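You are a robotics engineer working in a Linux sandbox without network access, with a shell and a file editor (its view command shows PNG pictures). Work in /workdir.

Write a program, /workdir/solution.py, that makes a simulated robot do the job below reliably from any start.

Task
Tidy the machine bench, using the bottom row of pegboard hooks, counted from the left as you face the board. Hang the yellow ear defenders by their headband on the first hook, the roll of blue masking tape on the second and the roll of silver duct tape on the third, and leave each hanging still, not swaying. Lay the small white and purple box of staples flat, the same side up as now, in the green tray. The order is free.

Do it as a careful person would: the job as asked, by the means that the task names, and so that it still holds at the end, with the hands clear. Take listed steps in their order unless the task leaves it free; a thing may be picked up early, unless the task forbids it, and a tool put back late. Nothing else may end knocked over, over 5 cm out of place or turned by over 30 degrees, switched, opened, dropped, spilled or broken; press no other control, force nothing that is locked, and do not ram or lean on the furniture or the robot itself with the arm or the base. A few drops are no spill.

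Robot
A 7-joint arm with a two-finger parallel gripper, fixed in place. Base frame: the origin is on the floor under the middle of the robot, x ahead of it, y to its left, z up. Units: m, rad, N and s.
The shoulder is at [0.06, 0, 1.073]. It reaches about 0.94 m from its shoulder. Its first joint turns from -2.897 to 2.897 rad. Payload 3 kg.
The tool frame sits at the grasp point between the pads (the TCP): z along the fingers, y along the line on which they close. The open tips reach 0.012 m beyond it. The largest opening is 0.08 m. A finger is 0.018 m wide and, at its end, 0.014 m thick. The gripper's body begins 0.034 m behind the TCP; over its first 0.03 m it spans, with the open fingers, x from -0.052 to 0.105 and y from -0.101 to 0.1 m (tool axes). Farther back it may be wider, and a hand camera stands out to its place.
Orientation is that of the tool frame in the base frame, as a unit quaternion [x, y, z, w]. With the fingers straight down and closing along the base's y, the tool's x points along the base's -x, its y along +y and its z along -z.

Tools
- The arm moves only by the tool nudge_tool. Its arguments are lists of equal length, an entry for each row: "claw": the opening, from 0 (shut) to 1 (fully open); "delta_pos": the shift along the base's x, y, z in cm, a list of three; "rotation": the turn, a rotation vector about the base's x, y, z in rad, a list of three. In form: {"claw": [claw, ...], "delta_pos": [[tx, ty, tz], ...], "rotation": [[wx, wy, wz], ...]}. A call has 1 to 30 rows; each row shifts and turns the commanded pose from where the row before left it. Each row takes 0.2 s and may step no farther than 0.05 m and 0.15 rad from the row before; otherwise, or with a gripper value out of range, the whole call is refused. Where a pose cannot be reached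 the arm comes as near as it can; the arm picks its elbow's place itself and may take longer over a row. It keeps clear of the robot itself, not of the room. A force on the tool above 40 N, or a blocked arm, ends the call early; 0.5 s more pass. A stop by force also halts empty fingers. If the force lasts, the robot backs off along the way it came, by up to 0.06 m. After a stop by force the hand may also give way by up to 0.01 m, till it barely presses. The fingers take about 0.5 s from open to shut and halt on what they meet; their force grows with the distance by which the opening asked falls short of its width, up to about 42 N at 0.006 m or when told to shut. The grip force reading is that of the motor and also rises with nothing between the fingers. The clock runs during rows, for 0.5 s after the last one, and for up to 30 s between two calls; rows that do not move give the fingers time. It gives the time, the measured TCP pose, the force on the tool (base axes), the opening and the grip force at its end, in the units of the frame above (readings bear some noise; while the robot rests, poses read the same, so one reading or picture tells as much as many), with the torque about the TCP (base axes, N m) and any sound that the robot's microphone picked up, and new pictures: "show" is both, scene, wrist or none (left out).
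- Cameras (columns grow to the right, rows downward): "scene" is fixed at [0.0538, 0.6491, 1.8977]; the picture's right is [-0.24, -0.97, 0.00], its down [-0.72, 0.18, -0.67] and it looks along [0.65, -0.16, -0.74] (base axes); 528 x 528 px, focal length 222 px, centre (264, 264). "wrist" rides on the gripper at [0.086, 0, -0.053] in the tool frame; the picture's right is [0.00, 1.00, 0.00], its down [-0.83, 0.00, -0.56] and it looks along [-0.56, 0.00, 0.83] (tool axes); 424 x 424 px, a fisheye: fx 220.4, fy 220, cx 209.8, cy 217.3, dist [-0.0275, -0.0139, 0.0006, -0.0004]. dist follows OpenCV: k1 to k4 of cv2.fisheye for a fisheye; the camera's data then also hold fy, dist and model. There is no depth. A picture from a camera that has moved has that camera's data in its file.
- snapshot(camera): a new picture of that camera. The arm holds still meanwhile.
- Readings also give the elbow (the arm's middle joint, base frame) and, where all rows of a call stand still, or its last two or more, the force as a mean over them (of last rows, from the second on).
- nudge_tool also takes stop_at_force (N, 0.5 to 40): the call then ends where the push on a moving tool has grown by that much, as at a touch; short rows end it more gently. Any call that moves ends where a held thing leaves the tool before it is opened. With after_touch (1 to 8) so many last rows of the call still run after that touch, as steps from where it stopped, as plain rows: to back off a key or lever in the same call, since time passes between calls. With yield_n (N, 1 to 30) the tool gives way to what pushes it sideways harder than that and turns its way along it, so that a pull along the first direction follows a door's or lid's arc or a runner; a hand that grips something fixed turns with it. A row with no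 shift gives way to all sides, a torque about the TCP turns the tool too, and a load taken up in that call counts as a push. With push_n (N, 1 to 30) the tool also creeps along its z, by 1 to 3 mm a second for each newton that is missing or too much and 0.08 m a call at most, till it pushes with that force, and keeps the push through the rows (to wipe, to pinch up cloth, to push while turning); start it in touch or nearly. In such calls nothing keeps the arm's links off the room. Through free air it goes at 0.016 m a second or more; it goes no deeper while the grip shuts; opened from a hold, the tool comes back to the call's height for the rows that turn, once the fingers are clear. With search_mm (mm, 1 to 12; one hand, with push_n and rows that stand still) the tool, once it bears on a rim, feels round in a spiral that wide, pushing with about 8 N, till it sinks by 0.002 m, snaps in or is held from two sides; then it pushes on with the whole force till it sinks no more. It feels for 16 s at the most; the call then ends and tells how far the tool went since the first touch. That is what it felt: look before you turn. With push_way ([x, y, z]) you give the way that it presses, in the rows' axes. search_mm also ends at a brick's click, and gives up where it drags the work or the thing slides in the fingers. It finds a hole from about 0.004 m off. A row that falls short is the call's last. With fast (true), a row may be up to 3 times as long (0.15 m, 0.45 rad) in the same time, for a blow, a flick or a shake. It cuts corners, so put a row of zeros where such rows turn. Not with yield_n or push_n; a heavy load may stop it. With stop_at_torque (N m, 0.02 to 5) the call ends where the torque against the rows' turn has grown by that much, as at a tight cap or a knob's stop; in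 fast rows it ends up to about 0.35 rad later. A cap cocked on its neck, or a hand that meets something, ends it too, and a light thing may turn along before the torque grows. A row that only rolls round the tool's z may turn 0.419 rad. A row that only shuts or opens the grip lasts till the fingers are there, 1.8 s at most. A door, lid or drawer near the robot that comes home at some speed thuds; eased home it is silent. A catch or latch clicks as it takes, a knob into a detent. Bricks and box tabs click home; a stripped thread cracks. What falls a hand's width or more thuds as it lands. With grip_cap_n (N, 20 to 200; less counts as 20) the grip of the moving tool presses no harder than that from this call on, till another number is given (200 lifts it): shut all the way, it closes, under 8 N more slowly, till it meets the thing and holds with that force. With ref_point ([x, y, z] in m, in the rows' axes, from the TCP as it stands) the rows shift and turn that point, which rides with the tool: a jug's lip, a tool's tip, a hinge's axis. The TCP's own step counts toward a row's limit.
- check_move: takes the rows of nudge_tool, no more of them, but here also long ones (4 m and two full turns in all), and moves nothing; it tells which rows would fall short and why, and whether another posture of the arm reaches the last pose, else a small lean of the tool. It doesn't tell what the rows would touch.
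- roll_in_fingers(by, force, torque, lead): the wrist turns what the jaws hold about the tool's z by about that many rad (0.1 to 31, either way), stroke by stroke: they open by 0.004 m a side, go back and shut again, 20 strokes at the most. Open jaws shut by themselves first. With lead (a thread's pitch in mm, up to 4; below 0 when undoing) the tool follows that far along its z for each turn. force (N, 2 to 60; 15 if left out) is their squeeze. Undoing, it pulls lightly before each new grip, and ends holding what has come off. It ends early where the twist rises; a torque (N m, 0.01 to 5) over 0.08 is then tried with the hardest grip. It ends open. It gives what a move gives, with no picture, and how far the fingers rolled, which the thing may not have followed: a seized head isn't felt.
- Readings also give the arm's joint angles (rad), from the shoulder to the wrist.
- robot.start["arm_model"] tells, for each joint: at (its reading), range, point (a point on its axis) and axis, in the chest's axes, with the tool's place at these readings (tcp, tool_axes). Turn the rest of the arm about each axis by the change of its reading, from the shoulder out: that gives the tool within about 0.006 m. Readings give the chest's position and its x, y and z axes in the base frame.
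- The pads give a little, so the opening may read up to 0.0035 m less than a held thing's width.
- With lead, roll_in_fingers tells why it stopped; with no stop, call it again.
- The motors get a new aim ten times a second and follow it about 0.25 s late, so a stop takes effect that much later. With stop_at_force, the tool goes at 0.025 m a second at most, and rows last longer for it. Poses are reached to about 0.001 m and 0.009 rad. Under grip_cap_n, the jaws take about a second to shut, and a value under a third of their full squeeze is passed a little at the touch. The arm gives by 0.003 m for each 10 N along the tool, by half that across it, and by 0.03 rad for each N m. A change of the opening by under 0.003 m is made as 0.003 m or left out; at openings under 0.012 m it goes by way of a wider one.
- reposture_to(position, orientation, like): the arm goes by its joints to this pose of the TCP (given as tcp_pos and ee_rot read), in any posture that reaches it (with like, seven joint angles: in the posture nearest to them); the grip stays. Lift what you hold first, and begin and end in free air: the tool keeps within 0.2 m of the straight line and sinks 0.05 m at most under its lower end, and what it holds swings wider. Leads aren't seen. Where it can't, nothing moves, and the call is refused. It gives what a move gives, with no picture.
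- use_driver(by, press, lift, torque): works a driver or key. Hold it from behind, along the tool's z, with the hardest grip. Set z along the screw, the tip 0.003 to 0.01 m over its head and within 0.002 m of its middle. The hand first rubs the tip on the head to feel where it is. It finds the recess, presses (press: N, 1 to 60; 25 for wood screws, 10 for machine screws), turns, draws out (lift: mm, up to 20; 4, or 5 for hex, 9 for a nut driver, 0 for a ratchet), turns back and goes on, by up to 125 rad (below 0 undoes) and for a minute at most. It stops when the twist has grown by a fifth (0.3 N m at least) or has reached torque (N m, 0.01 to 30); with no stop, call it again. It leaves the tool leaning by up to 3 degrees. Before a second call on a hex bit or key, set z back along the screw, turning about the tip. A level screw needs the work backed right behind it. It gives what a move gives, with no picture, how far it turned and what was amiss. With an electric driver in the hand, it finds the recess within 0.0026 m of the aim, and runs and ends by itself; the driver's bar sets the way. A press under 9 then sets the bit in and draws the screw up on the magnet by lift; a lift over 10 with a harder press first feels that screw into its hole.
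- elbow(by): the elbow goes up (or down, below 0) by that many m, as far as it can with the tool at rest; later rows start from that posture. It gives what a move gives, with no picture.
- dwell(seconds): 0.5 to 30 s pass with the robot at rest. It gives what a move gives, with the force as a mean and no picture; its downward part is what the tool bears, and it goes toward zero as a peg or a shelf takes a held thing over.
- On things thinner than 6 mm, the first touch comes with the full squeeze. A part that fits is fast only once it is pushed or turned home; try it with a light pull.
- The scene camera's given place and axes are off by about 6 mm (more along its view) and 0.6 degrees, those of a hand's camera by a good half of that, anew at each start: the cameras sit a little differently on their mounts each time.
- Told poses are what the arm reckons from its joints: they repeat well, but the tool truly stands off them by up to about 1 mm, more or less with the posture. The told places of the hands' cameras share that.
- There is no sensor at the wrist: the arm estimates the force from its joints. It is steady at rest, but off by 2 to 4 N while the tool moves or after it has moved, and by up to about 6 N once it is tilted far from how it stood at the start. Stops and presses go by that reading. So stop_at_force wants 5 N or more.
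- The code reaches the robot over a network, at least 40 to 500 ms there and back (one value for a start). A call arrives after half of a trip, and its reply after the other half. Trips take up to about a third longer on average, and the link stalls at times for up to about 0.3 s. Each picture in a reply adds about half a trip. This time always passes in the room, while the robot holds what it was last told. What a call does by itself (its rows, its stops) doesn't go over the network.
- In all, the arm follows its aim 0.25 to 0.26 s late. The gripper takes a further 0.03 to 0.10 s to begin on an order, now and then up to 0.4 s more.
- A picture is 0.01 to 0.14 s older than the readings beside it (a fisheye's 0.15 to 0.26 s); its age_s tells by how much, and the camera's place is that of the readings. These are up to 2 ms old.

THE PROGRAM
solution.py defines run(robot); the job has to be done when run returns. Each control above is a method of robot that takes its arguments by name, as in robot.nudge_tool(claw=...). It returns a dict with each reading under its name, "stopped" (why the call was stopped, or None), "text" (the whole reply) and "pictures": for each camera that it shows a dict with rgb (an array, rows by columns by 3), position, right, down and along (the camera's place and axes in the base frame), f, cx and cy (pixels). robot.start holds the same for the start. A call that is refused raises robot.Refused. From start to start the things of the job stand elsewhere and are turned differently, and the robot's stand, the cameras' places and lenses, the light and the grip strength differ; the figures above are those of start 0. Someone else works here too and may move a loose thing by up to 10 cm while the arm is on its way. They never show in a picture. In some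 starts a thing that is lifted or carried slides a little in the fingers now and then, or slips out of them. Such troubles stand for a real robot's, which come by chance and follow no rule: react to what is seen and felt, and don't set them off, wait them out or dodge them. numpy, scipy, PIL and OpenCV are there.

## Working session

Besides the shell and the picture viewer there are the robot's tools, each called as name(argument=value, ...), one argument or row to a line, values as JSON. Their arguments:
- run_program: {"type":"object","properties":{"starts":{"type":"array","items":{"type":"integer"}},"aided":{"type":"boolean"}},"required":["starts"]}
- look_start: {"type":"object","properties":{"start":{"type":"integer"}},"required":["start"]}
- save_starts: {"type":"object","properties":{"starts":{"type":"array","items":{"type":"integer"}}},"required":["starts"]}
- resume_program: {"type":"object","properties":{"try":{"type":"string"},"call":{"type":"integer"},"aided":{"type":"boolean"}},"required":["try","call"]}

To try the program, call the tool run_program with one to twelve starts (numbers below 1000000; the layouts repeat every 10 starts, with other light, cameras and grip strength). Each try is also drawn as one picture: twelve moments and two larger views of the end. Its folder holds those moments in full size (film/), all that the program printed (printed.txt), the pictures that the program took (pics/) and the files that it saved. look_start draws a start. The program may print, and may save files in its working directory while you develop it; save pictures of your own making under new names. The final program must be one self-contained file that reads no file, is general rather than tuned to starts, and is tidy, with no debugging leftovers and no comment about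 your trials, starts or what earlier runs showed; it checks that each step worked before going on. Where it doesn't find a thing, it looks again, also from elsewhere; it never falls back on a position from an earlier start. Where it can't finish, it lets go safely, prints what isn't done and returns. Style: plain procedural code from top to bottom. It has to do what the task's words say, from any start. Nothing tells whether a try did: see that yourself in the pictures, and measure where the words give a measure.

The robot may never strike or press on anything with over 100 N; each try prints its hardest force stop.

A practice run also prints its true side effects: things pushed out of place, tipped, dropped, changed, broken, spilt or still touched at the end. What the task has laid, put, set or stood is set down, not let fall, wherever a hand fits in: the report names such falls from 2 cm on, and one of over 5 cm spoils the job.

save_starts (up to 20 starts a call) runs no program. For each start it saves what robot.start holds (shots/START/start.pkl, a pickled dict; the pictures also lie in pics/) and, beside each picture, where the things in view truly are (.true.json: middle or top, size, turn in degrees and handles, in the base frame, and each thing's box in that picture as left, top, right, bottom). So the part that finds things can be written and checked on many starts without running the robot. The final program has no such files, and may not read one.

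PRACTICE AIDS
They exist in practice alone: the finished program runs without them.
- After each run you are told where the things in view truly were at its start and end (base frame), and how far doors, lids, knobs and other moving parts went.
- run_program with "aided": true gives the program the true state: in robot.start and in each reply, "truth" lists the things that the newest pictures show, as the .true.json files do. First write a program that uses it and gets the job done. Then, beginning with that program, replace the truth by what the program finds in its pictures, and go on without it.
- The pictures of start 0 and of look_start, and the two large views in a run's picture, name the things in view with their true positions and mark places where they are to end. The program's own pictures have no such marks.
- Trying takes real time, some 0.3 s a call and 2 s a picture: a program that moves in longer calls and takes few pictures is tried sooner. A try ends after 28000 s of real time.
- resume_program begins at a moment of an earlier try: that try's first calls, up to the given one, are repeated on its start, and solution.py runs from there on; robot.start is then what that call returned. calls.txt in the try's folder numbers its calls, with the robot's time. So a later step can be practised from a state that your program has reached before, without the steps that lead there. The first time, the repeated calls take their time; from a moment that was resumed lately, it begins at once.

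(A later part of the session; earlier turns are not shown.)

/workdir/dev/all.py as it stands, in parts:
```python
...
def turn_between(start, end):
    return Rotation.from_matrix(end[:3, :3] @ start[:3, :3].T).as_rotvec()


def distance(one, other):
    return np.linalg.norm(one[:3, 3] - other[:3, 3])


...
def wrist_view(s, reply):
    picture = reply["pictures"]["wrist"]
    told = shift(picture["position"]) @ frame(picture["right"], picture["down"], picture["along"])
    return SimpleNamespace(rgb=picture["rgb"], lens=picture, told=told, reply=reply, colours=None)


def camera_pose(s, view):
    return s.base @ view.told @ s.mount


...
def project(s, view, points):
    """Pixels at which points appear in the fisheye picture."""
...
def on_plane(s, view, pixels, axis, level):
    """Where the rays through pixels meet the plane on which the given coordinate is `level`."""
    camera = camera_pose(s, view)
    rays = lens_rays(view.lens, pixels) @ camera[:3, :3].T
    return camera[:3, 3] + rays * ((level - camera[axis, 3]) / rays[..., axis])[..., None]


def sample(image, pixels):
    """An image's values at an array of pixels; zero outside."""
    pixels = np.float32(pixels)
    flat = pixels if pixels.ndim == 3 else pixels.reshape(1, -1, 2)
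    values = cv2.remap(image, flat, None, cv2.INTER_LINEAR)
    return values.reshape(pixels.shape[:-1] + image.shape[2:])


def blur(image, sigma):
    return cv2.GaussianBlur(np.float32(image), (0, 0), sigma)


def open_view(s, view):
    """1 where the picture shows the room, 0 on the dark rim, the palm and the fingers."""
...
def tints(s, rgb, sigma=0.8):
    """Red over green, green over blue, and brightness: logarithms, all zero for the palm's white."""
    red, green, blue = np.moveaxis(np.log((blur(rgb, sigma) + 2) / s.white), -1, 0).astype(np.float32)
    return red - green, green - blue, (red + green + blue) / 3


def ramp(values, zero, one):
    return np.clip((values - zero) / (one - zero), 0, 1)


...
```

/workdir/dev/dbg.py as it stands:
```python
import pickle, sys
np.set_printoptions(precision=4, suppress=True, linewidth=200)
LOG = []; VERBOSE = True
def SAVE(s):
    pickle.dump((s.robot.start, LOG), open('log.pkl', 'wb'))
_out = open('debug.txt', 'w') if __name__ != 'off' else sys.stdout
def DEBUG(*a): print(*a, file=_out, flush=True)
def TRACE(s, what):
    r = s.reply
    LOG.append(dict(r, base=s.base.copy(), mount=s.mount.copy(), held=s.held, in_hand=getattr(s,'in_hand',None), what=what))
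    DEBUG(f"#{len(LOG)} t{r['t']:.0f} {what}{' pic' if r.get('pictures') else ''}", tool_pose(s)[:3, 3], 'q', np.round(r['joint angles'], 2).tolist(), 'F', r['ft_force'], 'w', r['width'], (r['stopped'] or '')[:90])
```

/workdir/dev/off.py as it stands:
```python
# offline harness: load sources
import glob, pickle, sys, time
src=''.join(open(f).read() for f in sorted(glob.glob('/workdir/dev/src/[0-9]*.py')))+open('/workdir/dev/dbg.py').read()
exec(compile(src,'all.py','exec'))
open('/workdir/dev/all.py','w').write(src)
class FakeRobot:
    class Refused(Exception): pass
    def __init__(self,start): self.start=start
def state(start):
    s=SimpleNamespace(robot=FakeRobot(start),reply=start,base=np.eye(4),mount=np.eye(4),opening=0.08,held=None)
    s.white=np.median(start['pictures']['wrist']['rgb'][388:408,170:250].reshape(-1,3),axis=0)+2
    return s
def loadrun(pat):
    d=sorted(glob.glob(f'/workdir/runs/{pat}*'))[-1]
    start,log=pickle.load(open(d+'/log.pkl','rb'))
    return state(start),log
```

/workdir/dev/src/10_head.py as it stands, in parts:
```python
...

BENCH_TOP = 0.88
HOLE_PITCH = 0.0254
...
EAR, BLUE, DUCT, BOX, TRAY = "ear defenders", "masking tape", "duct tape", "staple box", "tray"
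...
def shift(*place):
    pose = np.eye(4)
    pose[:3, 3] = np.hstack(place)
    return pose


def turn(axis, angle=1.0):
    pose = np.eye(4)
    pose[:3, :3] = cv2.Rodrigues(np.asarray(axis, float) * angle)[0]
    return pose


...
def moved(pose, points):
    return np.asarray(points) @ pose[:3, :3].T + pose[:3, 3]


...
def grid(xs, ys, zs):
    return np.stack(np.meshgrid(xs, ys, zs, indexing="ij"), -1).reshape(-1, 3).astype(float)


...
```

run_program(
  starts=[0,2,15,17,18,19,21,23],
  aided=true,
)

```text
start 0: the program ran to its end; ended at 40 s after 23 calls; force stops 0; side effects: none; picture: runs/012_start0/film.png
truly, at the start (base frame, m): ear defenders middle [0.629, 0.322, 0.921], turned 141.0 degrees; bottom left pegboard hook top [0.36, 0.81, 1.503], turned -45.0 degrees; masking tape middle [0.383, 0.39, 0.892], turned 108.0 degrees; bottom second pegboard hook top [0.551, 0.642, 1.502], turned -45.0 degrees; duct tape middle [0.351, 0.17, 0.904], turned 33.0 degrees; bottom third pegboard hook top [0.701, 0.468, 1.503], turned -45.0 degrees; staple box middle [0.499, 0.197, 0.892], turned 133.0 degrees; offcuts tray inside top [0.573, -0.021, 0.928], turned 135.0 degrees; borer quill middle [0.746, 0.011, 1.114], slid to -0.0 (shut 0.0, open 0.05); borer spindle middle [0.746, 0.011, 1.018], turned to 0.0 degrees (shut 0.0, open 360.0); offcuts tray middle [0.573, -0.021, 0.96], turned 135.0 degrees; masking tape middle [0.899, 0.307, 1.465], turned 124.0 degrees; putty jar middle [0.624, 0.535, 1.335], turned -44.0 degrees
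truly, at the end (base frame, m): ear defenders middle [0.629, 0.322, 0.921], turned 141.0 degrees; bottom left pegboard hook top [0.36, 0.81, 1.503], turned -45.0 degrees; masking tape middle [0.383, 0.39, 0.892], turned 108.0 degrees; bottom second pegboard hook top [0.551, 0.642, 1.502], turned -45.0 degrees; duct tape middle [0.351, 0.17, 0.904], turned 33.0 degrees; bottom third pegboard hook top [0.701, 0.468, 1.503], turned -45.0 degrees; staple box middle [0.499, 0.197, 0.892], turned 133.0 degrees; offcuts tray inside top [0.573, -0.021, 0.928], turned 135.0 degrees; putty jar middle [0.624, 0.535, 1.335], turned -44.0 degrees; putty jar middle [0.566, 0.592, 1.335], turned -49.0 degrees; putty jar middle [0.509, 0.649, 1.335], turned -51.0 degrees; borer quill middle [0.746, 0.011, 1.114], slid to -0.0 (shut 0.0, open 0.05); light rail moulding middle [0.41, 0.608, 0.905], turned 135.0 degrees; cabinet bottom offcut middle [0.41, 0.608, 0.889], turned 135.0 degrees; putty jar middle [0.449, 0.708, 1.335], turned -46.0 degrees; borer spindle middle [0.746, 0.011, 1.018], turned to 0.0 degrees (shut 0.0, open 360.0)
truly, parts that move: borer quill slides from 0 (shut) to 50 (open) mm: -0 at the start, -0 to -0 on the way, -0 at the end; borer spindle turns from 0 (shut) to 360 (open) degrees: 0 at the start, 0 to 0 on the way, 0 at the end; borer switch turns from -24 (shut) to 24 (open) degrees: -24 at the start, -24 to -24 on the way, -24 at the end; borer feed lever turns from 0 (shut) to 60 (open) degrees: -0 at the start, -0 to -0 on the way, -0 at the end; nailer contact tip slides from 0 (shut) to 6 (open) mm: -0 at the start, -0 to -0 on the way, -0 at the end; nailer trigger slides from 0 (shut) to 8 (open) mm: -0 at the start, -0 to -0 on the way,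 -0 at the end
[-0.0503 -0.0747  1.503  -0.0342 -0.3286  1.502  -0.0513 -0.5577  1.503 ] [ 0.     -0.075   1.5023  0.     -0.329   1.5023  0.     -0.5576  1.5023]

start 2: the program ran to its end; ended at 41 s after 23 calls; force stops 0; side effects: none; picture: runs/012_start2/film.png
truly, at the start (base frame, m): ear defenders middle [0.516, 0.332, 0.921], turned 45.0 degrees; bottom left pegboard hook top [0.324, 0.845, 1.503], turned -45.0 degrees; masking tape middle [0.233, 0.378, 0.892], turned 72.0 degrees; bottom second pegboard hook top [0.516, 0.677, 1.502], turned -45.0 degrees; duct tape middle [0.301, 0.12, 0.904], turned -157.0 degrees; bottom third pegboard hook top [0.665, 0.504, 1.503], turned -45.0 degrees; staple box middle [0.378, 0.277, 0.892], turned -13.0 degrees; offcuts tray inside top [0.537, 0.014, 0.928], turned 135.0 degrees; borer feed lever middle [0.721, -0.062, 1.324], turned to -0.0 degrees (shut 0.0, open 60.0); borer quill middle [0.711, 0.046, 1.114], slid to -0.0 (shut 0.0, open 0.05); borer spindle middle [0.711, 0.046, 1.018], turned to 0.0 degrees (shut 0.0, open 360.0); offcuts tray middle [0.537, 0.014, 0.96], turned 135.0 degrees
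truly, at the end (base frame, m): ear defenders middle [0.516, 0.332, 0.921], turned 45.0 degrees; bottom left pegboard hook top [0.324, 0.845, 1.503], turned -45.0 degrees; masking tape middle [0.233, 0.378, 0.892], turned 72.0 degrees; bottom second pegboard hook top [0.516, 0.677, 1.502], turned -45.0 degrees; duct tape middle [0.301, 0.12, 0.904], turned -157.0 degrees; bottom third pegboard hook top [0.665, 0.504, 1.503], turned -45.0 degrees; staple box middle [0.378, 0.277, 0.892], turned -13.0 degrees; offcuts tray inside top [0.537, 0.014, 0.928], turned 135.0 degrees; putty jar middle [0.588, 0.57, 1.335], turned -44.0 degrees; putty jar middle [0.531, 0.627, 1.335], turned -49.0 degrees; putty jar middle [0.473, 0.684, 1.335], turned -51.0 degrees; borer quill middle [0.711, 0.046, 1.114], slid to -0.0 (shut 0.0, open 0.05); light rail moulding middle [0.375, 0.643, 0.905], turned 135.0 degrees; cabinet bottom offcut middle [0.375, 0.643, 0.889], turned 135.0 degrees; putty jar middle [0.413, 0.744, 1.335], turned -46.0 degrees; borer spindle middle [0.711, 0.046, 1.018], turned to 0.0 degrees (shut 0.0, open 360.0)
truly, parts that move: borer feed lever turns from 0 (shut) to 60 (open) degrees: -0 at the start, -0 to -0 on the way, -0 at the end; borer quill slides from 0 (shut) to 50 (open) mm: -0 at the start, -0 to -0 on the way, -0 at the end; borer spindle turns from 0 (shut) to 360 (open) degrees: 0 at the start, 0 to 0 on the way, 0 at the end; borer switch turns from -24 (shut) to 24 (open) degrees: -24 at the start, -24 to -24 on the way, -24 at the end; nailer contact tip slides from 0 (shut) to 6 (open) mm: -0 at the start, -0 to -0 on the way, -0 at the end; nailer trigger slides from 0 (shut) to 8 (open) mm: -0 at the start, -0 to -0 on the way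, -0 at the end
[-0.0486 -0.0754  1.503  -0.0321 -0.33    1.502  -0.0494 -0.5577  1.503 ] [ 0.     -0.075   1.5034  0.     -0.329   1.5034  0.     -0.5576  1.5034]

start 15: the program ran to its end; ended at 43 s after 23 calls; force stops 0; side effects: none; picture: runs/012_start15/film.png
truly, at the start (base frame, m): ear defenders middle [0.613, 0.433, 0.921], turned -12.0 degrees; bottom left pegboard hook top [0.36, 0.81, 1.503], turned -45.0 degrees; masking tape middle [0.205, 0.288, 0.892], turned -9.0 degrees; bottom second pegboard hook top [0.551, 0.642, 1.502], turned -45.0 degrees; duct tape middle [0.371, 0.199, 0.904], turned 39.0 degrees; bottom third pegboard hook top [0.701, 0.468, 1.503], turned -45.0 degrees; staple box middle [0.375, 0.445, 0.892], turned -37.0 degrees; offcuts tray inside top [0.573, -0.021, 0.928], turned 135.0 degrees; borer switch middle [0.704, -0.032, 1.236], turned to -24.0 degrees (shut -24.0, open 24.0); borer feed lever middle [0.756, -0.097, 1.324], turned to -0.0 degrees (shut 0.0, open 60.0); borer quill middle [0.746, 0.011, 1.114], slid to -0.0 (shut 0.0, open 0.05); borer spindle middle [0.746, 0.011, 1.018], turned to 0.0 degrees (shut 0.0, open 360.0); offcuts tray middle [0.573, -0.021, 0.96], turned 135.0 degrees
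truly, at the end (base frame, m): ear defenders middle [0.613, 0.433, 0.921], turned -12.0 degrees; bottom left pegboard hook top [0.36, 0.81, 1.503], turned -45.0 degrees; masking tape middle [0.205, 0.288, 0.892], turned -9.0 degrees; bottom second pegboard hook top [0.551, 0.642, 1.502], turned -45.0 degrees; duct tape middle [0.371, 0.199, 0.904], turned 39.0 degrees; bottom third pegboard hook top [0.701, 0.468, 1.503], turned -45.0 degrees; staple box middle [0.375, 0.445, 0.892], turned -37.0 degrees; offcuts tray inside top [0.573, -0.021, 0.928], turned 135.0 degrees; putty jar middle [0.566, 0.592, 1.335], turned -49.0 degrees; putty jar middle [0.509, 0.649, 1.335], turned -51.0 degrees; borer quill middle [0.746, 0.011, 1.114], slid to -0.0 (shut 0.0, open 0.05); light rail moulding middle [0.41, 0.608, 0.905], turned 135.0 degrees; cabinet bottom offcut middle [0.41, 0.608, 0.889], turned 135.0 degrees; putty jar middle [0.449, 0.708, 1.335], turned -46.0 degrees; borer spindle middle [0.746, 0.011, 1.018], turned to 0.0 degrees (shut 0.0, open 360.0); offcuts tray middle [0.573, -0.021, 0.96], turned 135.0 degrees
truly, parts that move: borer switch turns from -24 (shut) to 24 (open) degrees: -24 at the start, -24 to -24 on the way, -24 at the end; borer feed lever turns from 0 (shut) to 60 (open) degrees: -0 at the start, -0 to -0 on the way, -0 at the end; borer quill slides from 0 (shut) to 50 (open) mm: -0 at the start, -0 to -0 on the way, -0 at the end; borer spindle turns from 0 (shut) to 360 (open) degrees: 0 at the start, 0 to 0 on the way, 0 at the end; nailer contact tip slides from 0 (shut) to 6 (open) mm: -0 at the start, -0 to -0 on the way, -0 at the end; nailer trigger slides from 0 (shut) to 8 (open) mm: -0 at the start, -0 to -0 on the way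, -0 at the end
[-0.0498 -0.0745  1.503  -0.0334 -0.3284  1.502  -0.0502 -0.5575  1.503 ] [ 0.     -0.075   1.5042  0.     -0.329   1.5042  0.     -0.5576  1.5042]

start 17: the program ran to its end; ended at 39 s after 23 calls; force stops 0; side effects: none; picture: runs/012_start17/film.png
truly, at the start (base frame, m): ear defenders middle [0.578, 0.308, 0.921], turned 46.0 degrees; bottom left pegboard hook top [0.36, 0.81, 1.503], turned -45.0 degrees; masking tape middle [0.177, 0.268, 0.892], turned -67.0 degrees; bottom second pegboard hook top [0.551, 0.642, 1.502], turned -45.0 degrees; duct tape middle [0.291, 0.117, 0.904], turned -171.0 degrees; bottom third pegboard hook top [0.701, 0.468, 1.503], turned -45.0 degrees; staple box middle [0.253, 0.569, 0.892], turned -57.0 degrees; offcuts tray inside top [0.573, -0.021, 0.928], turned 135.0 degrees; borer switch middle [0.704, -0.032, 1.236], turned to -24.0 degrees (shut -24.0, open 24.0); borer feed lever middle [0.756, -0.097, 1.324], turned to -0.0 degrees (shut 0.0, open 60.0); borer quill middle [0.746, 0.011, 1.114], slid to -0.0 (shut 0.0, open 0.05); borer spindle middle [0.746, 0.011, 1.018], turned to 0.0 degrees (shut 0.0, open 360.0); offcuts tray middle [0.573, -0.021, 0.96], turned 135.0 degrees
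truly, at the end (base frame, m): ear defenders middle [0.578, 0.308, 0.921], turned 46.0 degrees; bottom left pegboard hook top [0.36, 0.81, 1.503], turned -45.0 degrees; masking tape middle [0.177, 0.268, 0.892], turned -67.0 degrees; bottom second pegboard hook top [0.551, 0.642, 1.502], turned -45.0 degrees; duct tape middle [0.291, 0.117, 0.904], turned -171.0 degrees; bottom third pegboard hook top [0.701, 0.468, 1.503], turned -45.0 degrees; staple box middle [0.253, 0.569, 0.892], turned -57.0 degrees; offcuts tray inside top [0.573, -0.021, 0.928], turned 135.0 degrees; putty jar middle [0.624, 0.535, 1.335], turned -44.0 degrees; putty jar middle [0.566, 0.592, 1.335], turned -49.0 degrees; putty jar middle [0.509, 0.649, 1.335], turned -51.0 degrees; borer quill middle [0.746, 0.011, 1.114], slid to -0.0 (shut 0.0, open 0.05); light rail moulding middle [0.41, 0.608, 0.905], turned 135.0 degrees; cabinet bottom offcut middle [0.41, 0.608, 0.889], turned 135.0 degrees; putty jar middle [0.449, 0.708, 1.335], turned -46.0 degrees; borer spindle middle [0.746, 0.011, 1.018], turned to 0.0 degrees (shut 0.0, open 360.0)
truly, parts that move: borer switch turns from -24 (shut) to 24 (open) degrees: -24 at the start, -24 to -24 on the way, -24 at the end; borer feed lever turns from 0 (shut) to 60 (open) degrees: -0 at the start, -0 to -0 on the way, -0 at the end; borer quill slides from 0 (shut) to 50 (open) mm: -0 at the start, -0 to -0 on the way, -0 at the end; borer spindle turns from 0 (shut) to 360 (open) degrees: 0 at the start, 0 to 0 on the way, 0 at the end; nailer contact tip slides from 0 (shut) to 6 (open) mm: -0 at the start, -0 to -0 on the way, -0 at the end; nailer trigger slides from 0 (shut) to 8 (open) mm: -0 at the start, -0 to -0 on the way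, -0 at the end
[-0.0493 -0.0753  1.503  -0.0332 -0.3292  1.502  -0.0504 -0.5582  1.503 ] [ 0.     -0.075   1.5023  0.     -0.329   1.5023  0.     -0.5576  1.5023]

start 18: the program ran to its end; ended at 49 s after 23 calls; force stops 0; side effects: none; picture: runs/012_start18/film.png
truly, at the start (base frame, m): ear defenders middle [0.618, 0.322, 0.921], turned 126.0 degrees; bottom left pegboard hook top [0.36, 0.81, 1.503], turned -45.0 degrees; masking tape middle [0.25, 0.345, 0.892], turned 31.0 degrees; bottom second pegboard hook top [0.551, 0.642, 1.502], turned -45.0 degrees; duct tape middle [0.364, 0.221, 0.904], turned 148.0 degrees; bottom third pegboard hook top [0.701, 0.468, 1.503], turned -45.0 degrees; staple box middle [0.287, 0.601, 0.892], turned -29.0 degrees; offcuts tray inside top [0.573, -0.021, 0.928], turned 135.0 degrees; borer switch middle [0.704, -0.032, 1.236], turned to -24.0 degrees (shut -24.0, open 24.0); borer feed lever middle [0.756, -0.097, 1.324], turned to -0.0 degrees (shut 0.0, open 60.0); borer quill middle [0.746, 0.011, 1.114], slid to -0.0 (shut 0.0, open 0.05); borer spindle middle [0.746, 0.011, 1.018], turned to 0.0 degrees (shut 0.0, open 360.0); offcuts tray middle [0.573, -0.021, 0.96], turned 135.0 degrees
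truly, at the end (base frame, m): ear defenders middle [0.618, 0.322, 0.921], turned 126.0 degrees; bottom left pegboard hook top [0.36, 0.81, 1.503], turned -45.0 degrees; masking tape middle [0.25, 0.345, 0.892], turned 31.0 degrees; bottom second pegboard hook top [0.551, 0.642, 1.502], turned -45.0 degrees; duct tape middle [0.364, 0.221, 0.904], turned 148.0 degrees; bottom third pegboard hook top [0.701, 0.468, 1.503], turned -45.0 degrees; staple box middle [0.287, 0.601, 0.892], turned -29.0 degrees; offcuts tray inside top [0.573, -0.021, 0.928], turned 135.0 degrees; putty jar middle [0.624, 0.535, 1.335], turned -44.0 degrees; putty jar middle [0.566, 0.592, 1.335], turned -49.0 degrees; putty jar middle [0.509, 0.649, 1.335], turned -51.0 degrees; borer quill middle [0.746, 0.011, 1.114], slid to -0.0 (shut 0.0, open 0.05); light rail moulding middle [0.41, 0.608, 0.905], turned 135.0 degrees; cabinet bottom offcut middle [0.41, 0.608, 0.889], turned 135.0 degrees; putty jar middle [0.449, 0.708, 1.335], turned -46.0 degrees; borer spindle middle [0.746, 0.011, 1.018], turned to 0.0 degrees (shut 0.0, open 360.0)
truly, parts that move: borer switch turns from -24 (shut) to 24 (open) degrees: -24 at the start, -24 to -24 on the way, -24 at the end; borer feed lever turns from 0 (shut) to 60 (open) degrees: -0 at the start, -0 to -0 on the way, -0 at the end; borer quill slides from 0 (shut) to 50 (open) mm: -0 at the start, -0 to -0 on the way, -0 at the end; borer spindle turns from 0 (shut) to 360 (open) degrees: 0 at the start, 0 to 0 on the way, 0 at the end; nailer contact tip slides from 0 (shut) to 6 (open) mm: -0 at the start, -0 to -0 on the way, -0 at the end; nailer trigger slides from 0 (shut) to 8 (open) mm: -0 at the start, -0 to -0 on the way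, -0 at the end
[-0.0502 -0.0752  1.503  -0.034  -0.3291  1.502  -0.0509 -0.5582  1.503 ] [ 0.     -0.075   1.503   0.     -0.329   1.503   0.     -0.5576  1.503 ]

start 19: the program ran to its end; ended at 37 s after 23 calls; force stops 0; side effects: none; picture: runs/012_start19/film.png
truly, at the start (base frame, m): ear defenders middle [0.681, -0.077, 0.921], turned -67.0 degrees; bottom left pegboard hook top [0.827, 0.418, 1.503], turned -90.0 degrees; masking tape middle [0.327, 0.128, 0.892], turned 122.0 degrees; bottom second pegboard hook top [0.843, 0.164, 1.502], turned -90.0 degrees; duct tape middle [0.315, -0.058, 0.904], turned -31.0 degrees; bottom third pegboard hook top [0.827, -0.064, 1.503], turned -90.0 degrees; staple box middle [0.577, 0.28, 0.892], turned -86.0 degrees; offcuts tray inside top [0.39, -0.32, 0.928], turned 90.0 degrees; putty jar middle [0.819, 0.037, 1.335], turned -89.0 degrees; putty jar middle [0.819, 0.118, 1.335], turned -94.0 degrees; putty jar middle [0.818, 0.199, 1.335], turned -96.0 degrees; putty jar middle [0.818, 0.284, 1.335], turned -91.0 degrees
truly, at the end (base frame, m): ear defenders middle [0.681, -0.077, 0.921], turned -67.0 degrees; bottom left pegboard hook top [0.827, 0.418, 1.503], turned -90.0 degrees; masking tape middle [0.327, 0.128, 0.892], turned 122.0 degrees; bottom second pegboard hook top [0.843, 0.164, 1.502], turned -90.0 degrees; duct tape middle [0.315, -0.058, 0.904], turned -31.0 degrees; bottom third pegboard hook top [0.827, -0.064, 1.503], turned -90.0 degrees; staple box middle [0.577, 0.28, 0.892], turned -86.0 degrees; offcuts tray inside top [0.39, -0.32, 0.928], turned 90.0 degrees; putty jar middle [0.819, 0.037, 1.335], turned -89.0 degrees; putty jar middle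 [0.819, 0.118, 1.335], turned -94.0 degrees; putty jar middle [0.818, 0.199, 1.335], turned -96.0 degrees; borer quill middle [0.535, -0.42, 1.114], slid to -0.0 (shut 0.0, open 0.05); light rail moulding middle [0.72, 0.24, 0.905], turned 90.0 degrees; cabinet bottom offcut middle [0.72, 0.24, 0.889], turned 90.0 degrees; putty jar middle [0.818, 0.284, 1.335], turned -91.0 degrees; borer switch middle [0.475, -0.42, 1.236], turned to -24.0 degrees (shut -24.0, open 24.0)
truly, parts that move: borer switch turns from -24 (shut) to 24 (open) degrees: -24 at the start, -24 to -24 on the way, -24 at the end; borer quill slides from 0 (shut) to 50 (open) mm: -0 at the start, -0 to -0 on the way, -0 at the end; borer spindle turns from 0 (shut) to 360 (open) degrees: 0 at the start, 0 to 0 on the way, 0 at the end; nailer contact tip slides from 0 (shut) to 6 (open) mm: -0 at the start, -0 to -0 on the way, -0 at the end; nailer trigger slides from 0 (shut) to 8 (open) mm: -0 at the start, -0 to -0 on the way, -0 at the end
[-0.0506 -0.0752  1.503  -0.0348 -0.3292  1.502  -0.051  -0.5572  1.503 ] [ 0.     -0.075   1.5012  0.     -0.329   1.5012  0.     -0.5576  1.5012]

start 21: the program ran to its end; ended at 48 s after 23 calls; force stops 0; side effects: none; picture: runs/012_start21/film.png
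truly, at the start (base frame, m): ear defenders middle [0.723, -0.243, 0.921], turned 35.0 degrees; bottom left pegboard hook top [0.877, 0.268, 1.503], turned -90.0 degrees; masking tape middle [0.455, -0.027, 0.892], turned -56.0 degrees; bottom second pegboard hook top [0.893, 0.014, 1.502], turned -90.0 degrees; duct tape middle [0.396, -0.196, 0.904], turned -16.0 degrees; bottom third pegboard hook top [0.877, -0.214, 1.503], turned -90.0 degrees; staple box middle [0.62, 0.027, 0.892], turned 85.0 degrees; offcuts tray inside top [0.44, -0.47, 0.928], turned 90.0 degrees; putty jar middle [0.869, -0.032, 1.335], turned -94.0 degrees; putty jar middle [0.869, -0.113, 1.335], turned -89.0 degrees; putty jar middle [0.868, 0.049, 1.335], turned -96.0 degrees; putty jar middle [0.868, 0.134, 1.335], turned -91.0 degrees
truly, at the end (base frame, m): ear defenders middle [0.723, -0.243, 0.921], turned 35.0 degrees; bottom left pegboard hook top [0.877, 0.268, 1.503], turned -90.0 degrees; masking tape middle [0.455, -0.027, 0.892], turned -56.0 degrees; bottom second pegboard hook top [0.893, 0.014, 1.502], turned -90.0 degrees; duct tape middle [0.396, -0.196, 0.904], turned -16.0 degrees; bottom third pegboard hook top [0.877, -0.214, 1.503], turned -90.0 degrees; staple box middle [0.62, 0.027, 0.892], turned 85.0 degrees; offcuts tray inside top [0.44, -0.47, 0.928], turned 90.0 degrees; putty jar middle [0.869, -0.113, 1.335], turned -89.0 degrees; putty jar middle [0.869, -0.032, 1.335], turned -94.0 degrees; putty jar middle [0.868, 0.049, 1.335], turned -96.0 degrees; borer quill middle [0.585, -0.57, 1.114], slid to -0.0 (shut 0.0, open 0.05); light rail moulding middle [0.77, 0.09, 0.905], turned 90.0 degrees; cabinet bottom offcut middle [0.77, 0.09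, 0.889], turned 90.0 degrees; putty jar middle [0.868, 0.134, 1.335], turned -91.0 degrees; borer switch middle [0.525, -0.57, 1.236], turned to -24.0 degrees (shut -24.0, open 24.0)
truly, parts that move: borer switch turns from -24 (shut) to 24 (open) degrees: -24 at the start, -24 to -24 on the way, -24 at the end; borer quill slides from 0 (shut) to 50 (open) mm: -0 at the start, -0 to -0 on the way, -0 at the end; borer spindle turns from 0 (shut) to 360 (open) degrees: 0 at the start, 0 to 0 on the way, 0 at the end; nailer contact tip slides from 0 (shut) to 6 (open) mm: -0 at the start, -0 to -0 on the way, -0 at the end; nailer trigger slides from 0 (shut) to 8 (open) mm: -0 at the start, -0 to -0 on the way, -0 at the end
[-0.0504 -0.076   1.503  -0.0346 -0.33    1.502  -0.0508 -0.558   1.503 ] [ 0.     -0.075   1.5022  0.     -0.329   1.5022  0.     -0.5576  1.5022]

start 23: the program ran to its end; ended at 42 s after 23 calls; force stops 0; side effects: none; picture: runs/012_start23/film.png
truly, at the start (base frame, m): ear defenders middle [0.59, 0.27, 0.921], turned -116.0 degrees; bottom left pegboard hook top [0.36, 0.81, 1.503], turned -45.0 degrees; masking tape middle [0.231, 0.293, 0.892], turned 16.0 degrees; bottom second pegboard hook top [0.551, 0.642, 1.502], turned -45.0 degrees; duct tape middle [0.353, 0.162, 0.904], turned -144.0 degrees; bottom third pegboard hook top [0.701, 0.468, 1.503], turned -45.0 degrees; staple box middle [0.359, 0.452, 0.892], turned -90.0 degrees; offcuts tray inside top [0.573, -0.021, 0.928], turned 135.0 degrees; borer switch middle [0.704, -0.032, 1.236], turned to -24.0 degrees (shut -24.0, open 24.0); borer feed lever middle [0.756, -0.097, 1.324], turned to -0.0 degrees (shut 0.0, open 60.0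); borer quill middle [0.746, 0.011, 1.114], slid to -0.0 (shut 0.0, open 0.05); borer spindle middle [0.746, 0.011, 1.018], turned to 0.0 degrees (shut 0.0, open 360.0); offcuts tray middle [0.573, -0.021, 0.96], turned 135.0 degrees
truly, at the end (base frame, m): ear defenders middle [0.59, 0.27, 0.921], turned -116.0 degrees; bottom left pegboard hook top [0.36, 0.81, 1.503], turned -45.0 degrees; masking tape middle [0.231, 0.293, 0.892], turned 16.0 degrees; bottom second pegboard hook top [0.551, 0.642, 1.502], turned -45.0 degrees; duct tape middle [0.353, 0.162, 0.904], turned -144.0 degrees; bottom third pegboard hook top [0.701, 0.468, 1.503], turned -45.0 degrees; staple box middle [0.359, 0.452, 0.892], turned -90.0 degrees; offcuts tray inside top [0.573, -0.021, 0.928], turned 135.0 degrees; putty jar middle [0.624, 0.535, 1.335], turned -44.0 degrees; putty jar middle [0.566, 0.592, 1.335], turned -49.0 degrees; putty jar middle [0.509, 0.649, 1.335], turned -51.0 degrees; borer quill middle [0.746, 0.011, 1.114], slid to -0.0 (shut 0.0, open 0.05); light rail moulding middle [0.41, 0.608, 0.905], turned 135.0 degrees; cabinet bottom offcut middle [0.41, 0.608, 0.889], turned 135.0 degrees; putty jar middle [0.449, 0.708, 1.335], turned -46.0 degrees; borer spindle middle [0.746, 0.011, 1.018], turned to 0.0 degrees (shut 0.0, open 360.0)
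truly, parts that move: borer switch turns from -24 (shut) to 24 (open) degrees: -24 at the start, -24 to -24 on the way, -24 at the end; borer feed lever turns from 0 (shut) to 60 (open) degrees: -0 at the start, -0 to -0 on the way, -0 at the end; borer quill slides from 0 (shut) to 50 (open) mm: -0 at the start, -0 to -0 on the way, -0 at the end; borer spindle turns from 0 (shut) to 360 (open) degrees: 0 at the start, 0 to 0 on the way, 0 at the end; nailer contact tip slides from 0 (shut) to 6 (open) mm: -0 at the start, -0 to -0 on the way, -0 at the end; nailer trigger slides from 0 (shut) to 8 (open) mm: -0 at the start, -0 to -0 on the way, -0 at the end
[-0.0482 -0.0763  1.503  -0.0324 -0.3302  1.502  -0.0498 -0.5593  1.503 ] [ 0.     -0.075   1.5032  0.     -0.329   1.5032  0.     -0.5576  1.5032]
```

```bash
cd /workdir/dev; cat > src/15_shapes.py <<'EOF'
# ---------------------------------------------------------------- the things

def band(colour, inner, outer, width, start=0.0, end=2 * np.pi, middle=0.0):
    """Convex pieces that make up a ring, or a part of one, round the z axis."""
    angles = np.linspace(start, end, 21)
    return [(colour, np.array([(radius * np.cos(angle), middle + radius * np.sin(angle), z)
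                               for angle in angles[i:i + 2] for radius in (inner, outer)
                               for z in (-width / 2, width / 2)])) for i in range(20)]


def cup(colour, side, sections):
    angles = np.linspace(0, 2 * np.pi, 20, endpoint=False)
    return [(colour, np.array([(side * x, 0.049 * size * np.cos(angle), 0.041 * size * np.sin(angle))
                               for x, size in sections for angle in angles]))]


def brick(colour, length, width, height):
    return [(colour, grid(*(np.linspace(-size / 2, size / 2, 2 + int(size / 0.012))
                            for size in (length, width, height))))]


def shape(pieces, rest, turns):
    """A thing made of convex pieces: how it rests on the floor and how many headings look different."""
    colours, corners = zip(*pieces)
    return SimpleNamespace(colours=colours, points=np.vstack(corners), rest=rest, turns=turns,
                           cuts=np.cumsum([len(piece) for piece in corners])[:-1],
                           middles=np.array([piece.mean(axis=0) for piece in corners]))


# z is up as a thing lies. The ear defenders' origin is between the cups, with y towards the headband.
SHAPES = {
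    BLUE: shape(band("blue", 0.041, 0.056, 0.025) + band("any", 0.038, 0.041, 0.025),
                shift(0, 0, BENCH_TOP + 0.0125), 1),
    DUCT: shape(band("grey", 0.041, 0.0575, 0.048) + band("any", 0.038, 0.041, 0.048),
                shift(0, 0, BENCH_TOP + 0.024), 1),
    EAR: shape(band("black", 0.048, 0.057, 0.028, -0.35, np.pi + 0.35, 0.083)
               + [piece for side in (-1, 1) for piece in
                  cup("black", side, ((0.012, 0.88), (0.017, 0.98), (0.027, 0.98)))
                  + cup("yellow", side, ((0.027, 1.0), (0.045, 0.92), (0.056, 0.72), (0.06, 0.45)))],
               shift(0, 0, BENCH_TOP + 0.041) @ turn(X, -0.2), 36),
    BOX: shape(brick("white", 0.1, 0.04, 0.025), shift(0, 0, BENCH_TOP + 0.0125), 18),
    TRAY: shape(brick("green", 0.2, 0.3, 0.07), shift(0, 0, BORER_TABLE + 0.035), 18),
}


EOF
sed -i 's/^BENCH_TOP = 0.88/BENCH_TOP = 0.88\nBORER_TABLE = 0.925/' src/10_head.py
cat > tr.py <<'EOF'
from off import *
NAMES={'ear defenders':EAR,'masking tape':BLUE,'duct tape':DUCT,'staple box':BOX,'offcuts tray':TRAY}
def truth(s,*replies):
    out={}
    for r in replies:
      for t in r.get('truth',[]):
        if t['name'] in NAMES and 'centre' in t and t['centre'][2]<1.1:
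            n=NAMES[t['name']]
            P=s.base@shift(t['centre'])@turn(Z,np.radians(t['yaw']))
            if n==EAR: P=P@shift(0,-0.044,0)@turn(X,-0.2)
            if n==TRAY: P=P@turn(Z,np.pi/2)
            out[n]=P
    return out
def surveys():
    for d in sorted(glob.glob('/workdir/runs/012_*')):
        s,log=loadrun(d.split('/')[-1]); s.base=log[-1]['base']; s.mount=log[-1]['mount']
        L=[l for l in log if l.get('pictures')][-4:]
        yield d.split('/')[-1],s,[wrist_view(s,l) for l in L],truth(s,*L)
EOF
cat > t8.py <<'EOF'
from tr import *
import collections
def rend(s,v,T):
    im=np.zeros((424,424),np.uint8); ids={}
    cam=camera_pose(s,v)[:3,3]; P=[]
    for n,p in T.items():
        sh=SHAPES[n]; px=np.split(np.int32(project(s,v,moved(p,sh.points))*16),sh.cuts)
        P+=[(np.linalg.norm(m-cam),ids.setdefault(c,len(ids)+1),q) for m,c,q in zip(moved(p,sh.middles),sh.colours,px)]
    for d,c,q in sorted(P,key=lambda t:-t[0]): cv2.fillConvexPoly(im,cv2.convexHull(q),c,shift=4)
    return im,ids
for name,s,views,T in surveys():
    acc=collections.defaultdict(list)
    for v in views:
        im,ids=rend(s,v,T); t=np.dstack(tints(s,v.rgb)); ok=open_view(s,v)>0
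        for c,i in ids.items(): acc[c].append(t[(cv2.erode(np.uint8(im==i),np.ones((5,5)))>0)&ok])
        g=on_plane(s,v,np.stack(np.meshgrid(np.arange(424),np.arange(424)),-1),2,0.88)
        acc['wood'].append(t[(cv2.dilate(np.uint8(im>0),np.ones((7,7)))==0)&ok&(g[...,0]>-0.66)&(g[...,0]<-0.02)&(g[...,1]<-0.41)&(g[...,1]>-0.66)])
    print(name,s.white)
    for c in ('wood','grey','white','yellow','black','blue','green'):
        a=np.vstack(acc[c]); print(f'  {c:7s}',*[np.percentile(x,[3,50,97]).round(2) for x in (a[:,0],a[:,1],a[:,2],a[:,1]-1.6*a[:,0])]) if c in ('wood','grey','white','yellow','black') or name[-1] in '01' else 0
EOF
python3 t8.py
```

```text
012_start0 [191. 184. 174.]
  wood    [0.13 0.18 0.32] [0.2  0.3  0.64] [-1.63 -0.46 -0.24] [-0.02  0.01  0.15]
  grey    [-0.02  0.01  0.12] [-0.02  0.01  0.15] [-0.83 -0.26 -0.04] [-0.05 -0.    0.02]
  white   [-0.01  0.05  0.16] [-0.3   0.03  0.13] [-1.15 -0.43  0.03] [-0.56 -0.01  0.04]
  yellow  [0.07 0.13 0.19] [0.19 0.48 0.82] [-0.5  -0.21  0.03] [0.08 0.26 0.52]
  black   [0.04 0.13 0.27] [0.07 0.18 0.43] [-2.31 -1.49 -0.91] [-0.09 -0.01  0.08]
  blue    [-0.93 -0.64 -0.44] [-0.52 -0.47 -0.4 ] [-1.25 -0.88 -0.66] [0.3  0.55 0.99]
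  green   [-0.89 -0.58 -0.22] [0.3  0.59 1.07] [-2.66 -1.19 -0.62] [0.73 1.53 2.4 ]
012_start15 [154. 145. 135.]
  wood    [0.12 0.17 0.29] [0.19 0.29 0.56] [-1.17 -0.28 -0.08] [-0.01  0.02  0.11]
  grey    [-0.04 -0.02  0.1 ] [-0.04 -0.02  0.13] [-0.59  0.01  0.14] [-0.03  0.    0.02]
  white   [-0.03  0.    0.08] [-0.24 -0.02  0.04] [-0.42  0.04  0.25] [-0.37 -0.01  0.03]
  yellow  [0.07 0.12 0.17] [0.24 0.47 0.8 ] [-0.39 -0.02  0.18] [0.12 0.28 0.53]
  black   [0.03 0.11 0.27] [0.04 0.14 0.42] [-2.4  -1.45 -0.82] [-0.12 -0.02  0.05]
012_start17 [177. 166. 157.]
  wood    [0.15 0.2  0.33] [0.22 0.32 0.63] [-1.39 -0.48 -0.25] [-0.04 -0.    0.11]
  grey    [0.   0.03 0.15] [-0.    0.02  0.23] [-1.05 -0.27 -0.06] [-0.07 -0.02  0.02]
  white   [-0.01  0.02  0.14] [-0.3  -0.01  0.08] [-0.56 -0.07  0.12] [-0.52 -0.03  0.01]
  yellow  [0.11 0.16 0.23] [0.31 0.56 0.9 ] [-0.69 -0.31 -0.09] [0.13 0.3  0.56]
  black   [0.05 0.13 0.3 ] [0.06 0.16 0.43] [-2.71 -1.5  -1.06] [-0.17 -0.04  0.08]
012_start18 [124. 117. 114.]
  wood    [0.17 0.21 0.36] [0.27 0.35 0.71] [-1.58 -0.42 -0.19] [-0.04  0.01  0.15]
  grey    [-0.02 -0.    0.1 ] [-0.02 -0.01  0.11] [-0.63  0.04  0.15] [-0.06 -0.01  0.03]
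  white   [-0.01  0.02  0.11] [-0.21 -0.01  0.12] [-0.49  0.07  0.28] [-0.33 -0.03  0.03]
  yellow  [0.13 0.18 0.24] [0.45 0.8  1.25] [-0.6  -0.21  0.04] [0.24 0.51 0.86]
  black   [0.03 0.14 0.36] [0.03 0.17 0.46] [-2.67 -1.48 -0.95] [-0.31 -0.05  0.13]
012_start19 [170. 163. 158.]
  wood    [0.17 0.22 0.32] [0.23 0.33 0.54] [-1.22 -0.49 -0.27] [-0.06 -0.02  0.06]
  grey    [0.01 0.04 0.16] [-0.    0.03  0.21] [-1.01 -0.3  -0.08] [-0.09 -0.03  0.01]
  white   [0.   0.03 0.18] [-0.32  0.    0.12] [-0.67 -0.11  0.09] [-0.61 -0.04  0.02]
  yellow  [0.12 0.17 0.25] [0.34 0.55 0.93] [-0.81 -0.23 -0.06] [0.14 0.28 0.55]
  black   [0.06 0.15 0.36] [0.06 0.15 0.47] [-2.8  -1.64 -1.05] [-0.25 -0.08  0.06]
012_start2 [147. 142. 140.]
  wood    [0.14 0.18 0.3 ] [0.21 0.27 0.55] [-1.32 -0.31 -0.11] [-0.04 -0.01  0.07]
  grey    [-0.03 -0.    0.12] [-0.03 -0.01  0.15] [-0.81 -0.12  0.13] [-0.06 -0.01  0.02]
  white   [-0.01  0.01  0.13] [-0.38 -0.    0.07] [-0.62 -0.01  0.24] [-0.59 -0.02  0.03]
  yellow  [0.08 0.14 0.21] [0.25 0.52 0.87] [-0.51 -0.1   0.11] [0.12 0.31 0.56]
  black   [0.02 0.09 0.35] [0.01 0.08 0.44] [-2.67 -1.68 -0.75] [-0.21 -0.05  0.03]
012_start21 [202. 194. 185.]
  wood    [0.17 0.23 0.32] [0.28 0.4  0.64] [-1.79 -0.79 -0.34] [-0.    0.03  0.13]
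  grey    [0.   0.03 0.13] [0.01 0.05 0.18] [-1.1  -0.4  -0.14] [-0.04 -0.01  0.02]
  white   [0.   0.03 0.18] [-0.37  0.02  0.1 ] [-0.78 -0.12  0.08] [-0.65 -0.01  0.02]
  yellow  [0.18 0.21 0.26] [0.67 0.97 1.6 ] [-1.26 -0.72 -0.46] [0.38 0.62 1.19]
  black   [0.07 0.15 0.29] [0.09 0.21 0.46] [-2.9  -1.82 -1.37] [-0.09 -0.02  0.08]
  blue    [-0.92 -0.6  -0.4 ] [-0.52 -0.46 -0.39] [-1.7  -0.95 -0.8 ] [0.25 0.5  0.96]
  green   [-0.93 -0.6  -0.24] [0.34 0.6  1.1 ] [-2.76 -1.26 -0.8 ] [0.79 1.59 2.47]
012_start23 [147. 142. 140.]
  wood    [0.14 0.18 0.3 ] [0.21 0.27 0.55] [-1.32 -0.31 -0.11] [-0.04 -0.01  0.07]
  grey    [-0.03 -0.    0.12] [-0.03 -0.01  0.15] [-0.81 -0.12  0.13] [-0.06 -0.01  0.02]
  white   [-0.01  0.01  0.13] [-0.38 -0.    0.07] [-0.62 -0.01  0.24] [-0.59 -0.02  0.03]
  yellow  [0.08 0.14 0.21] [0.25 0.52 0.87] [-0.51 -0.1   0.11] [0.12 0.31 0.56]
  black   [0.02 0.09 0.35] [0.01 0.08 0.44] [-2.67 -1.68 -0.75] [-0.21 -0.05  0.03]
```

```bash
cd /workdir/dev; python3 - <<'EOF'
t=open('off.py').read()
t=t.replace("d=sorted(glob.glob(f'/workdir/runs/{pat}*'))[-1]","d=(glob.glob(f'/workdir/runs/{pat}') or sorted(glob.glob(f'/workdir/runs/{pat}*')))[-1]")
open('off.py','w').write(t)
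EOF
cat > src/50_find.py <<'EOF'
# ---------------------------------------------------------------- finding the things

def colours(s, view):
    """For each colour: how well each pixel shows it, and how much better than the pixels round it."""
    if view.colours is None:
        warm, yellow, light = tints(s, view.rgb)
        brown = warm + yellow + 0.25 * np.minimum(light, 0)
        grey = ramp(brown, 0.30, 0.08) * ramp(light, -1.4, -0.9) * ramp(warm, -0.2, -0.08)
        shown = {
            "blue": ramp(warm, 0, -0.25) * ramp(yellow, 0.05, -0.2),
            "green": ramp(warm, 0, -0.2) * ramp(yellow, 0.05, 0.25),
            "yellow": ramp(yellow - 1.6 * warm + 0.08 * np.minimum(light + 0.3, 0), 0.04, 0.18) * ramp(warm, 0, 0.05),
            "black": ramp(light, -0.7, -1.2) * ramp(brown, 0.4, 0.15) * ramp(warm, -0.2, -0.08),
            "purple": ramp(yellow - warm, -0.08, -0.2) * ramp(warm, -0.1, 0),
            "grey": grey, "white": grey, "any": 0 * grey}
        seen = view.seen = open_view(s, view)
        around = blur(seen, 12) + 1e-6
        view.colours = {name: (np.float32(layer * seen), np.float32((layer - blur(layer * seen, 12) / around) * seen))
                        for name, layer in shown.items()}
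    return view.colours


def paint(thing, pixels, depths, size):
    """A mask for each of a thing's colours, from the pixels of its corners; near pieces cover far ones."""
    names = sorted(set(thing.colours))
    labels = np.zeros(size, np.uint8)
    pieces = np.split(np.int32(16 * np.clip(pixels, -2000, 2000)), thing.cuts)
    for i in np.argsort(-depths):
        cv2.fillConvexPoly(labels, cv2.convexHull(pieces[i]), 1 + names.index(thing.colours[i]), shift=4)
    return {name: np.uint8(labels == 1 + i) for i, name in enumerate(names) if name != "any"}


def masks(s, view, name, pose):
    """Where a thing in this pose would show its colours in a picture."""
    thing = SHAPES[name]
    depths = np.linalg.norm(moved(pose, thing.middles) - camera_pose(s, view)[:3, 3], axis=1)
    return paint(thing, project(s, view, moved(pose, thing.points)), depths, view.rgb.shape[:2])


def halo(mask, width):
    return cv2.dilate(mask, cv2.getStructuringElement(cv2.MORPH_ELLIPSE, (2 * width + 1,) * 2)) - mask


def likeness(s, views, name, pose):
    """From 0 to 1: do the pictures show the thing's colours inside its outline, and not round it?"""
    sums = {}
    for view in views:
        shown = colours(s, view)
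        for colour, mask in masks(s, view, name, pose).items():
            rim = halo(mask, 8)
            sums[colour] = sums.get(colour, 1e-6) + np.array(
                [(layer * part).sum() for part in (mask, rim) for layer in (shown[colour][0], view.seen)]
                + [(shown["purple"][0] * mask).sum()])
    scores = [inside / max(area, 250) - 0.7 * outside / rim for inside, area, outside, rim, _ in sums.values()]
    if name == BOX:
        return scores[0] * ramp(sums["white"][4] / sums["white"][1], 0.005, 0.04)
    return np.mean(scores)


def refine(s, views, name, pose, freedoms, step=0.006):
    """Shift (freedoms 0 to 2) and turn (3 to 5) a thing's pose until its outline fits the pictures."""
    def fit(trial):
        return sum(cv2.mean(colours(s, view)[colour][1], mask)[0] * cv2.countNonZero(mask)
                   for view in views for colour, mask in masks(s, view, name, trial).items())

    best = fit(pose)
    for _ in range(30):
        before = best
        for freedom in freedoms:
            for change in np.eye(6)[freedom] * [[step], [-step]]:
                trial = shift(pose[:3, 3] + change[:3]) @ turn(change[3:] / 0.06) @ shift(-pose[:3, 3]) @ pose
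                score = fit(trial)
                if score > best:
                    best, pose = score, trial
                    break
        step /= 2 if best == before else 1
        if step < 0.0003:
            break
    return pose


def guesses(s, views, name, rest):
    """The likeliest poses of a thing that rests on a level, by matching its plan with the pictures."""
    thing, cell = SHAPES[name], 0.004
    xs, ys = np.arange(-0.76, 0.02, cell), np.arange(-1.04, 0.04, cell)
    levels = {}
    for colour in set(thing.colours) - {"any"}:
        height = moved(rest, thing.middles[np.array(thing.colours) == colour])[:, 2].mean()
        pixels = [project(s, view, grid(xs, ys, [height]).reshape(len(xs), len(ys), 3)) for view in views]
        shown = sum(sample(colours(s, view)[colour][0], at) for view, at in zip(views, pixels))
        levels[colour] = shown / np.maximum(sum(sample(view.seen, at) for view, at in zip(views, pixels)), 1)
    half = int(np.linalg.norm(thing.points, axis=1).max() / cell) + 6
    found = []
    for heading in np.arange(thing.turns) * np.pi / 18:
        pose = turn(Z, heading) @ rest
        plan = paint(thing, moved(pose, thing.points)[:, 1::-1] / cell + half,
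                     -moved(pose, thing.middles)[:, 2], (2 * half + 1,) * 2)
        match = sum(cv2.filter2D(levels[colour], -1, mask / mask.sum() - halo(mask, 4) / halo(mask, 4).sum(),
                                 borderType=cv2.BORDER_CONSTANT) for colour, mask in plan.items())
        for _ in range(3):
            i, j = np.unravel_index(np.argmax(match), match.shape)
            found.append((match[i, j], shift(xs[i], ys[j], 0) @ pose))
            match[max(0, i - 12):i + 13, max(0, j - 12):j + 13] = -1
    kept = []
    for score, pose in sorted(found, key=lambda guess: -guess[0]):
        if score > 0.1 and all(distance(pose, other) > 0.05 or name == EAR and pose[:3, 1] @ other[:3, 1] < 0.5
                               for other in kept):
            kept.append(pose)
    return kept[:3]


def locate(s, views, name, rest=None):
    """The pose in which the pictures show a thing lying, or None."""
    thing = SHAPES[name]
    best = (0.4, None)
    for pose in guesses(s, views, name, thing.rest if rest is None else rest):
        pose = refine(s, views, name, pose, (0, 1, 5) if thing.turns > 1 else (0, 1))
        score = likeness(s, views, name, pose)
        DEBUG("  locate", name, pose[:2, 3], round(np.arctan2(pose[1, 0], pose[0, 0]), 2), round(score, 2))
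        if score > best[0]:
            best = (score, pose)
        if score > 0.7:
            break
    return best[1]


EOF
cat > t9.py <<'EOF'
from tr import *
import off
def err(n,P,T):
    a=turn_between(T,P)[2]
    if n in (BOX,TRAY): a=(a+np.pi/2)%np.pi-np.pi/2
    if n in (BLUE,DUCT): a=0
    return f"{1000*(P[0,3]-T[0,3]):5.1f} {1000*(P[1,3]-T[1,3]):5.1f} {np.degrees(a):5.1f}"
if __name__=='__main__':
  for name,s,views,T in surveys():
    for n in SHAPES:
        t0=time.time(); out=[]
        off.DEBUG=lambda *a: out.append(a[-1])
        P=locate(s,views,n)
        print(name,f'{n:14s}','NONE' if P is None else err(n,P,T[n]),[float(o) for o in out],f'{time.time()-t0:.1f}s')
EOF
python3 t9.py
```

```text
012_start0 masking tape     0.6  -0.6   0.0 [0.8500000238418579] 0.5s
012_start0 duct tape        0.4  -0.1   0.0 [0.8600000143051147] 0.1s
012_start0 ear defenders    1.3   0.2   1.9 [0.7599999904632568] 0.6s
012_start0 staple box      -0.0  -1.0   0.6 [0.8799999952316284] 0.1s
012_start0 tray             0.2  -3.9   0.0 [0.949999988079071] 0.3s
012_start15 masking tape     1.5   0.0   0.0 [0.8299999833106995] 0.6s
012_start15 duct tape       -0.7  -0.8   0.0 [0.8600000143051147] 0.1s
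012_start15 ear defenders   -0.4  -1.5  -0.5 [0.7900000214576721] 0.4s
012_start15 staple box       1.1  -0.6  -0.5 [0.9399999976158142] 0.1s
012_start15 tray             1.2  -6.3  -0.0 [0.9399999976158142] 0.3s
012_start17 masking tape     0.4   0.4   0.0 [0.7900000214576721] 0.4s
012_start17 duct tape       -1.3   0.5   0.0 [0.8600000143051147] 0.1s
012_start17 ear defenders   -0.9  -1.2  -0.6 [0.8100000023841858] 0.4s
012_start17 staple box      -0.6   0.9  -0.1 [0.8899999856948853] 0.1s
012_start17 tray             0.8  -3.8   0.0 [0.9399999976158142] 0.3s
012_start18 masking tape     0.8   0.4   0.0 [0.8600000143051147] 0.5s
012_start18 duct tape        1.4  -0.1   0.0 [0.8999999761581421] 0.1s
012_start18 ear defenders    1.8  -0.1   0.4 [0.7799999713897705] 0.5s
012_start18 staple box       1.0   0.9   0.4 [0.0, 0.0, 0.8600000143051147] 0.5s
012_start18 tray             1.2  -3.6   0.0 [0.949999988079071] 0.4s
012_start19 masking tape     0.3  -0.3   0.0 [0.7900000214576721] 0.5s
012_start19 duct tape       -0.1  -0.1   0.0 [0.8700000047683716] 0.1s
012_start19 ear defenders   -3.5  -0.7  -0.8 [0.8399999737739563] 0.5s
012_start19 staple box      -0.8  -0.9   1.1 [0.9300000071525574] 0.2s
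012_start19 tray            -0.4  -4.5   0.1 [0.9399999976158142] 0.5s
012_start2 masking tape    -0.4   0.6   0.0 [0.8600000143051147] 0.4s
012_start2 duct tape       -0.8  -0.3   0.0 [0.8799999952316284] 0.1s
012_start2 ear defenders    0.3  -1.8  -1.3 [0.7699999809265137] 0.4s
012_start2 staple box      -0.7   0.1  -0.1 [0.9200000166893005] 0.1s
012_start2 tray             1.9  -5.1   0.1 [0.9399999976158142] 0.3s
012_start21 masking tape    -0.1   0.5   0.0 [0.8700000047683716] 0.5s
012_start21 duct tape        0.3   0.7   0.0 [0.8700000047683716] 0.1s
012_start21 ear defenders   -0.5  -0.5  -0.7 [0.8299999833106995] 0.6s
012_start21 staple box      -0.0   0.7  -0.3 [0.9300000071525574] 0.2s
012_start21 tray             0.6  -3.8  -0.3 [0.949999988079071] 0.4s
012_start23 masking tape     0.7   1.9   0.0 [0.8799999952316284] 0.4s
012_start23 duct tape        0.2   1.8   0.0 [0.8600000143051147] 0.1s
012_start23 ear defenders   -0.3   1.9  -0.7 [0.7799999713897705] 0.4s
012_start23 staple box       0.4   2.6   0.1 [0.9399999976158142] 0.1s
012_start23 tray             1.2  -2.5   0.5 [0.949999988079071] 0.3s
```

```bash
cd /workdir/dev; cat > t10.py <<'EOF'
from tr import *
for name,s,views,T in surveys():
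    if name!='012_start23': continue
    def top(v,z,xr,yr):
        xs,ys=np.arange(xr[1],xr[0],-0.0006),np.arange(yr[1],yr[0],-0.0006)
        im=sample(v.rgb,project(s,v,grid(xs,ys,[z]).reshape(len(xs),len(ys),3))).copy()
        im=np.uint8(np.clip(im*1.4,0,255))
        for x in np.arange(-0.7,0.01,0.05):
            r=int((xr[1]-x)/0.0006); cv2.line(im,(0,r),(2000,r),(255,0,0),1); cv2.putText(im,f'{x:.2f}',(0,r),0,0.4,(255,255,0))
        for y in np.arange(-1.1,0.1,0.05):
            r=int((yr[1]-y)/0.0006); cv2.line(im,(r,0),(r,2000),(255,0,0),1); cv2.putText(im,f'{y:.2f}',(r,12),0,0.4,(255,255,0))
        return im
    ims=[top(views[1],0.91,(-0.66,-0.33),(-0.34,-0.07)),top(views[2],0.9,(-0.33,0),(-0.42,-0.10)),top(views[3],0.925,(-0.42,-0.09),(-0.90,-0.62))]
    h=min(i.shape[0] for i in ims)
    cv2.imwrite('z.png',np.hstack([i[:h] for i in ims])[...,::-1])
EOF
python3 t10.py
```

```text
(no output)
```

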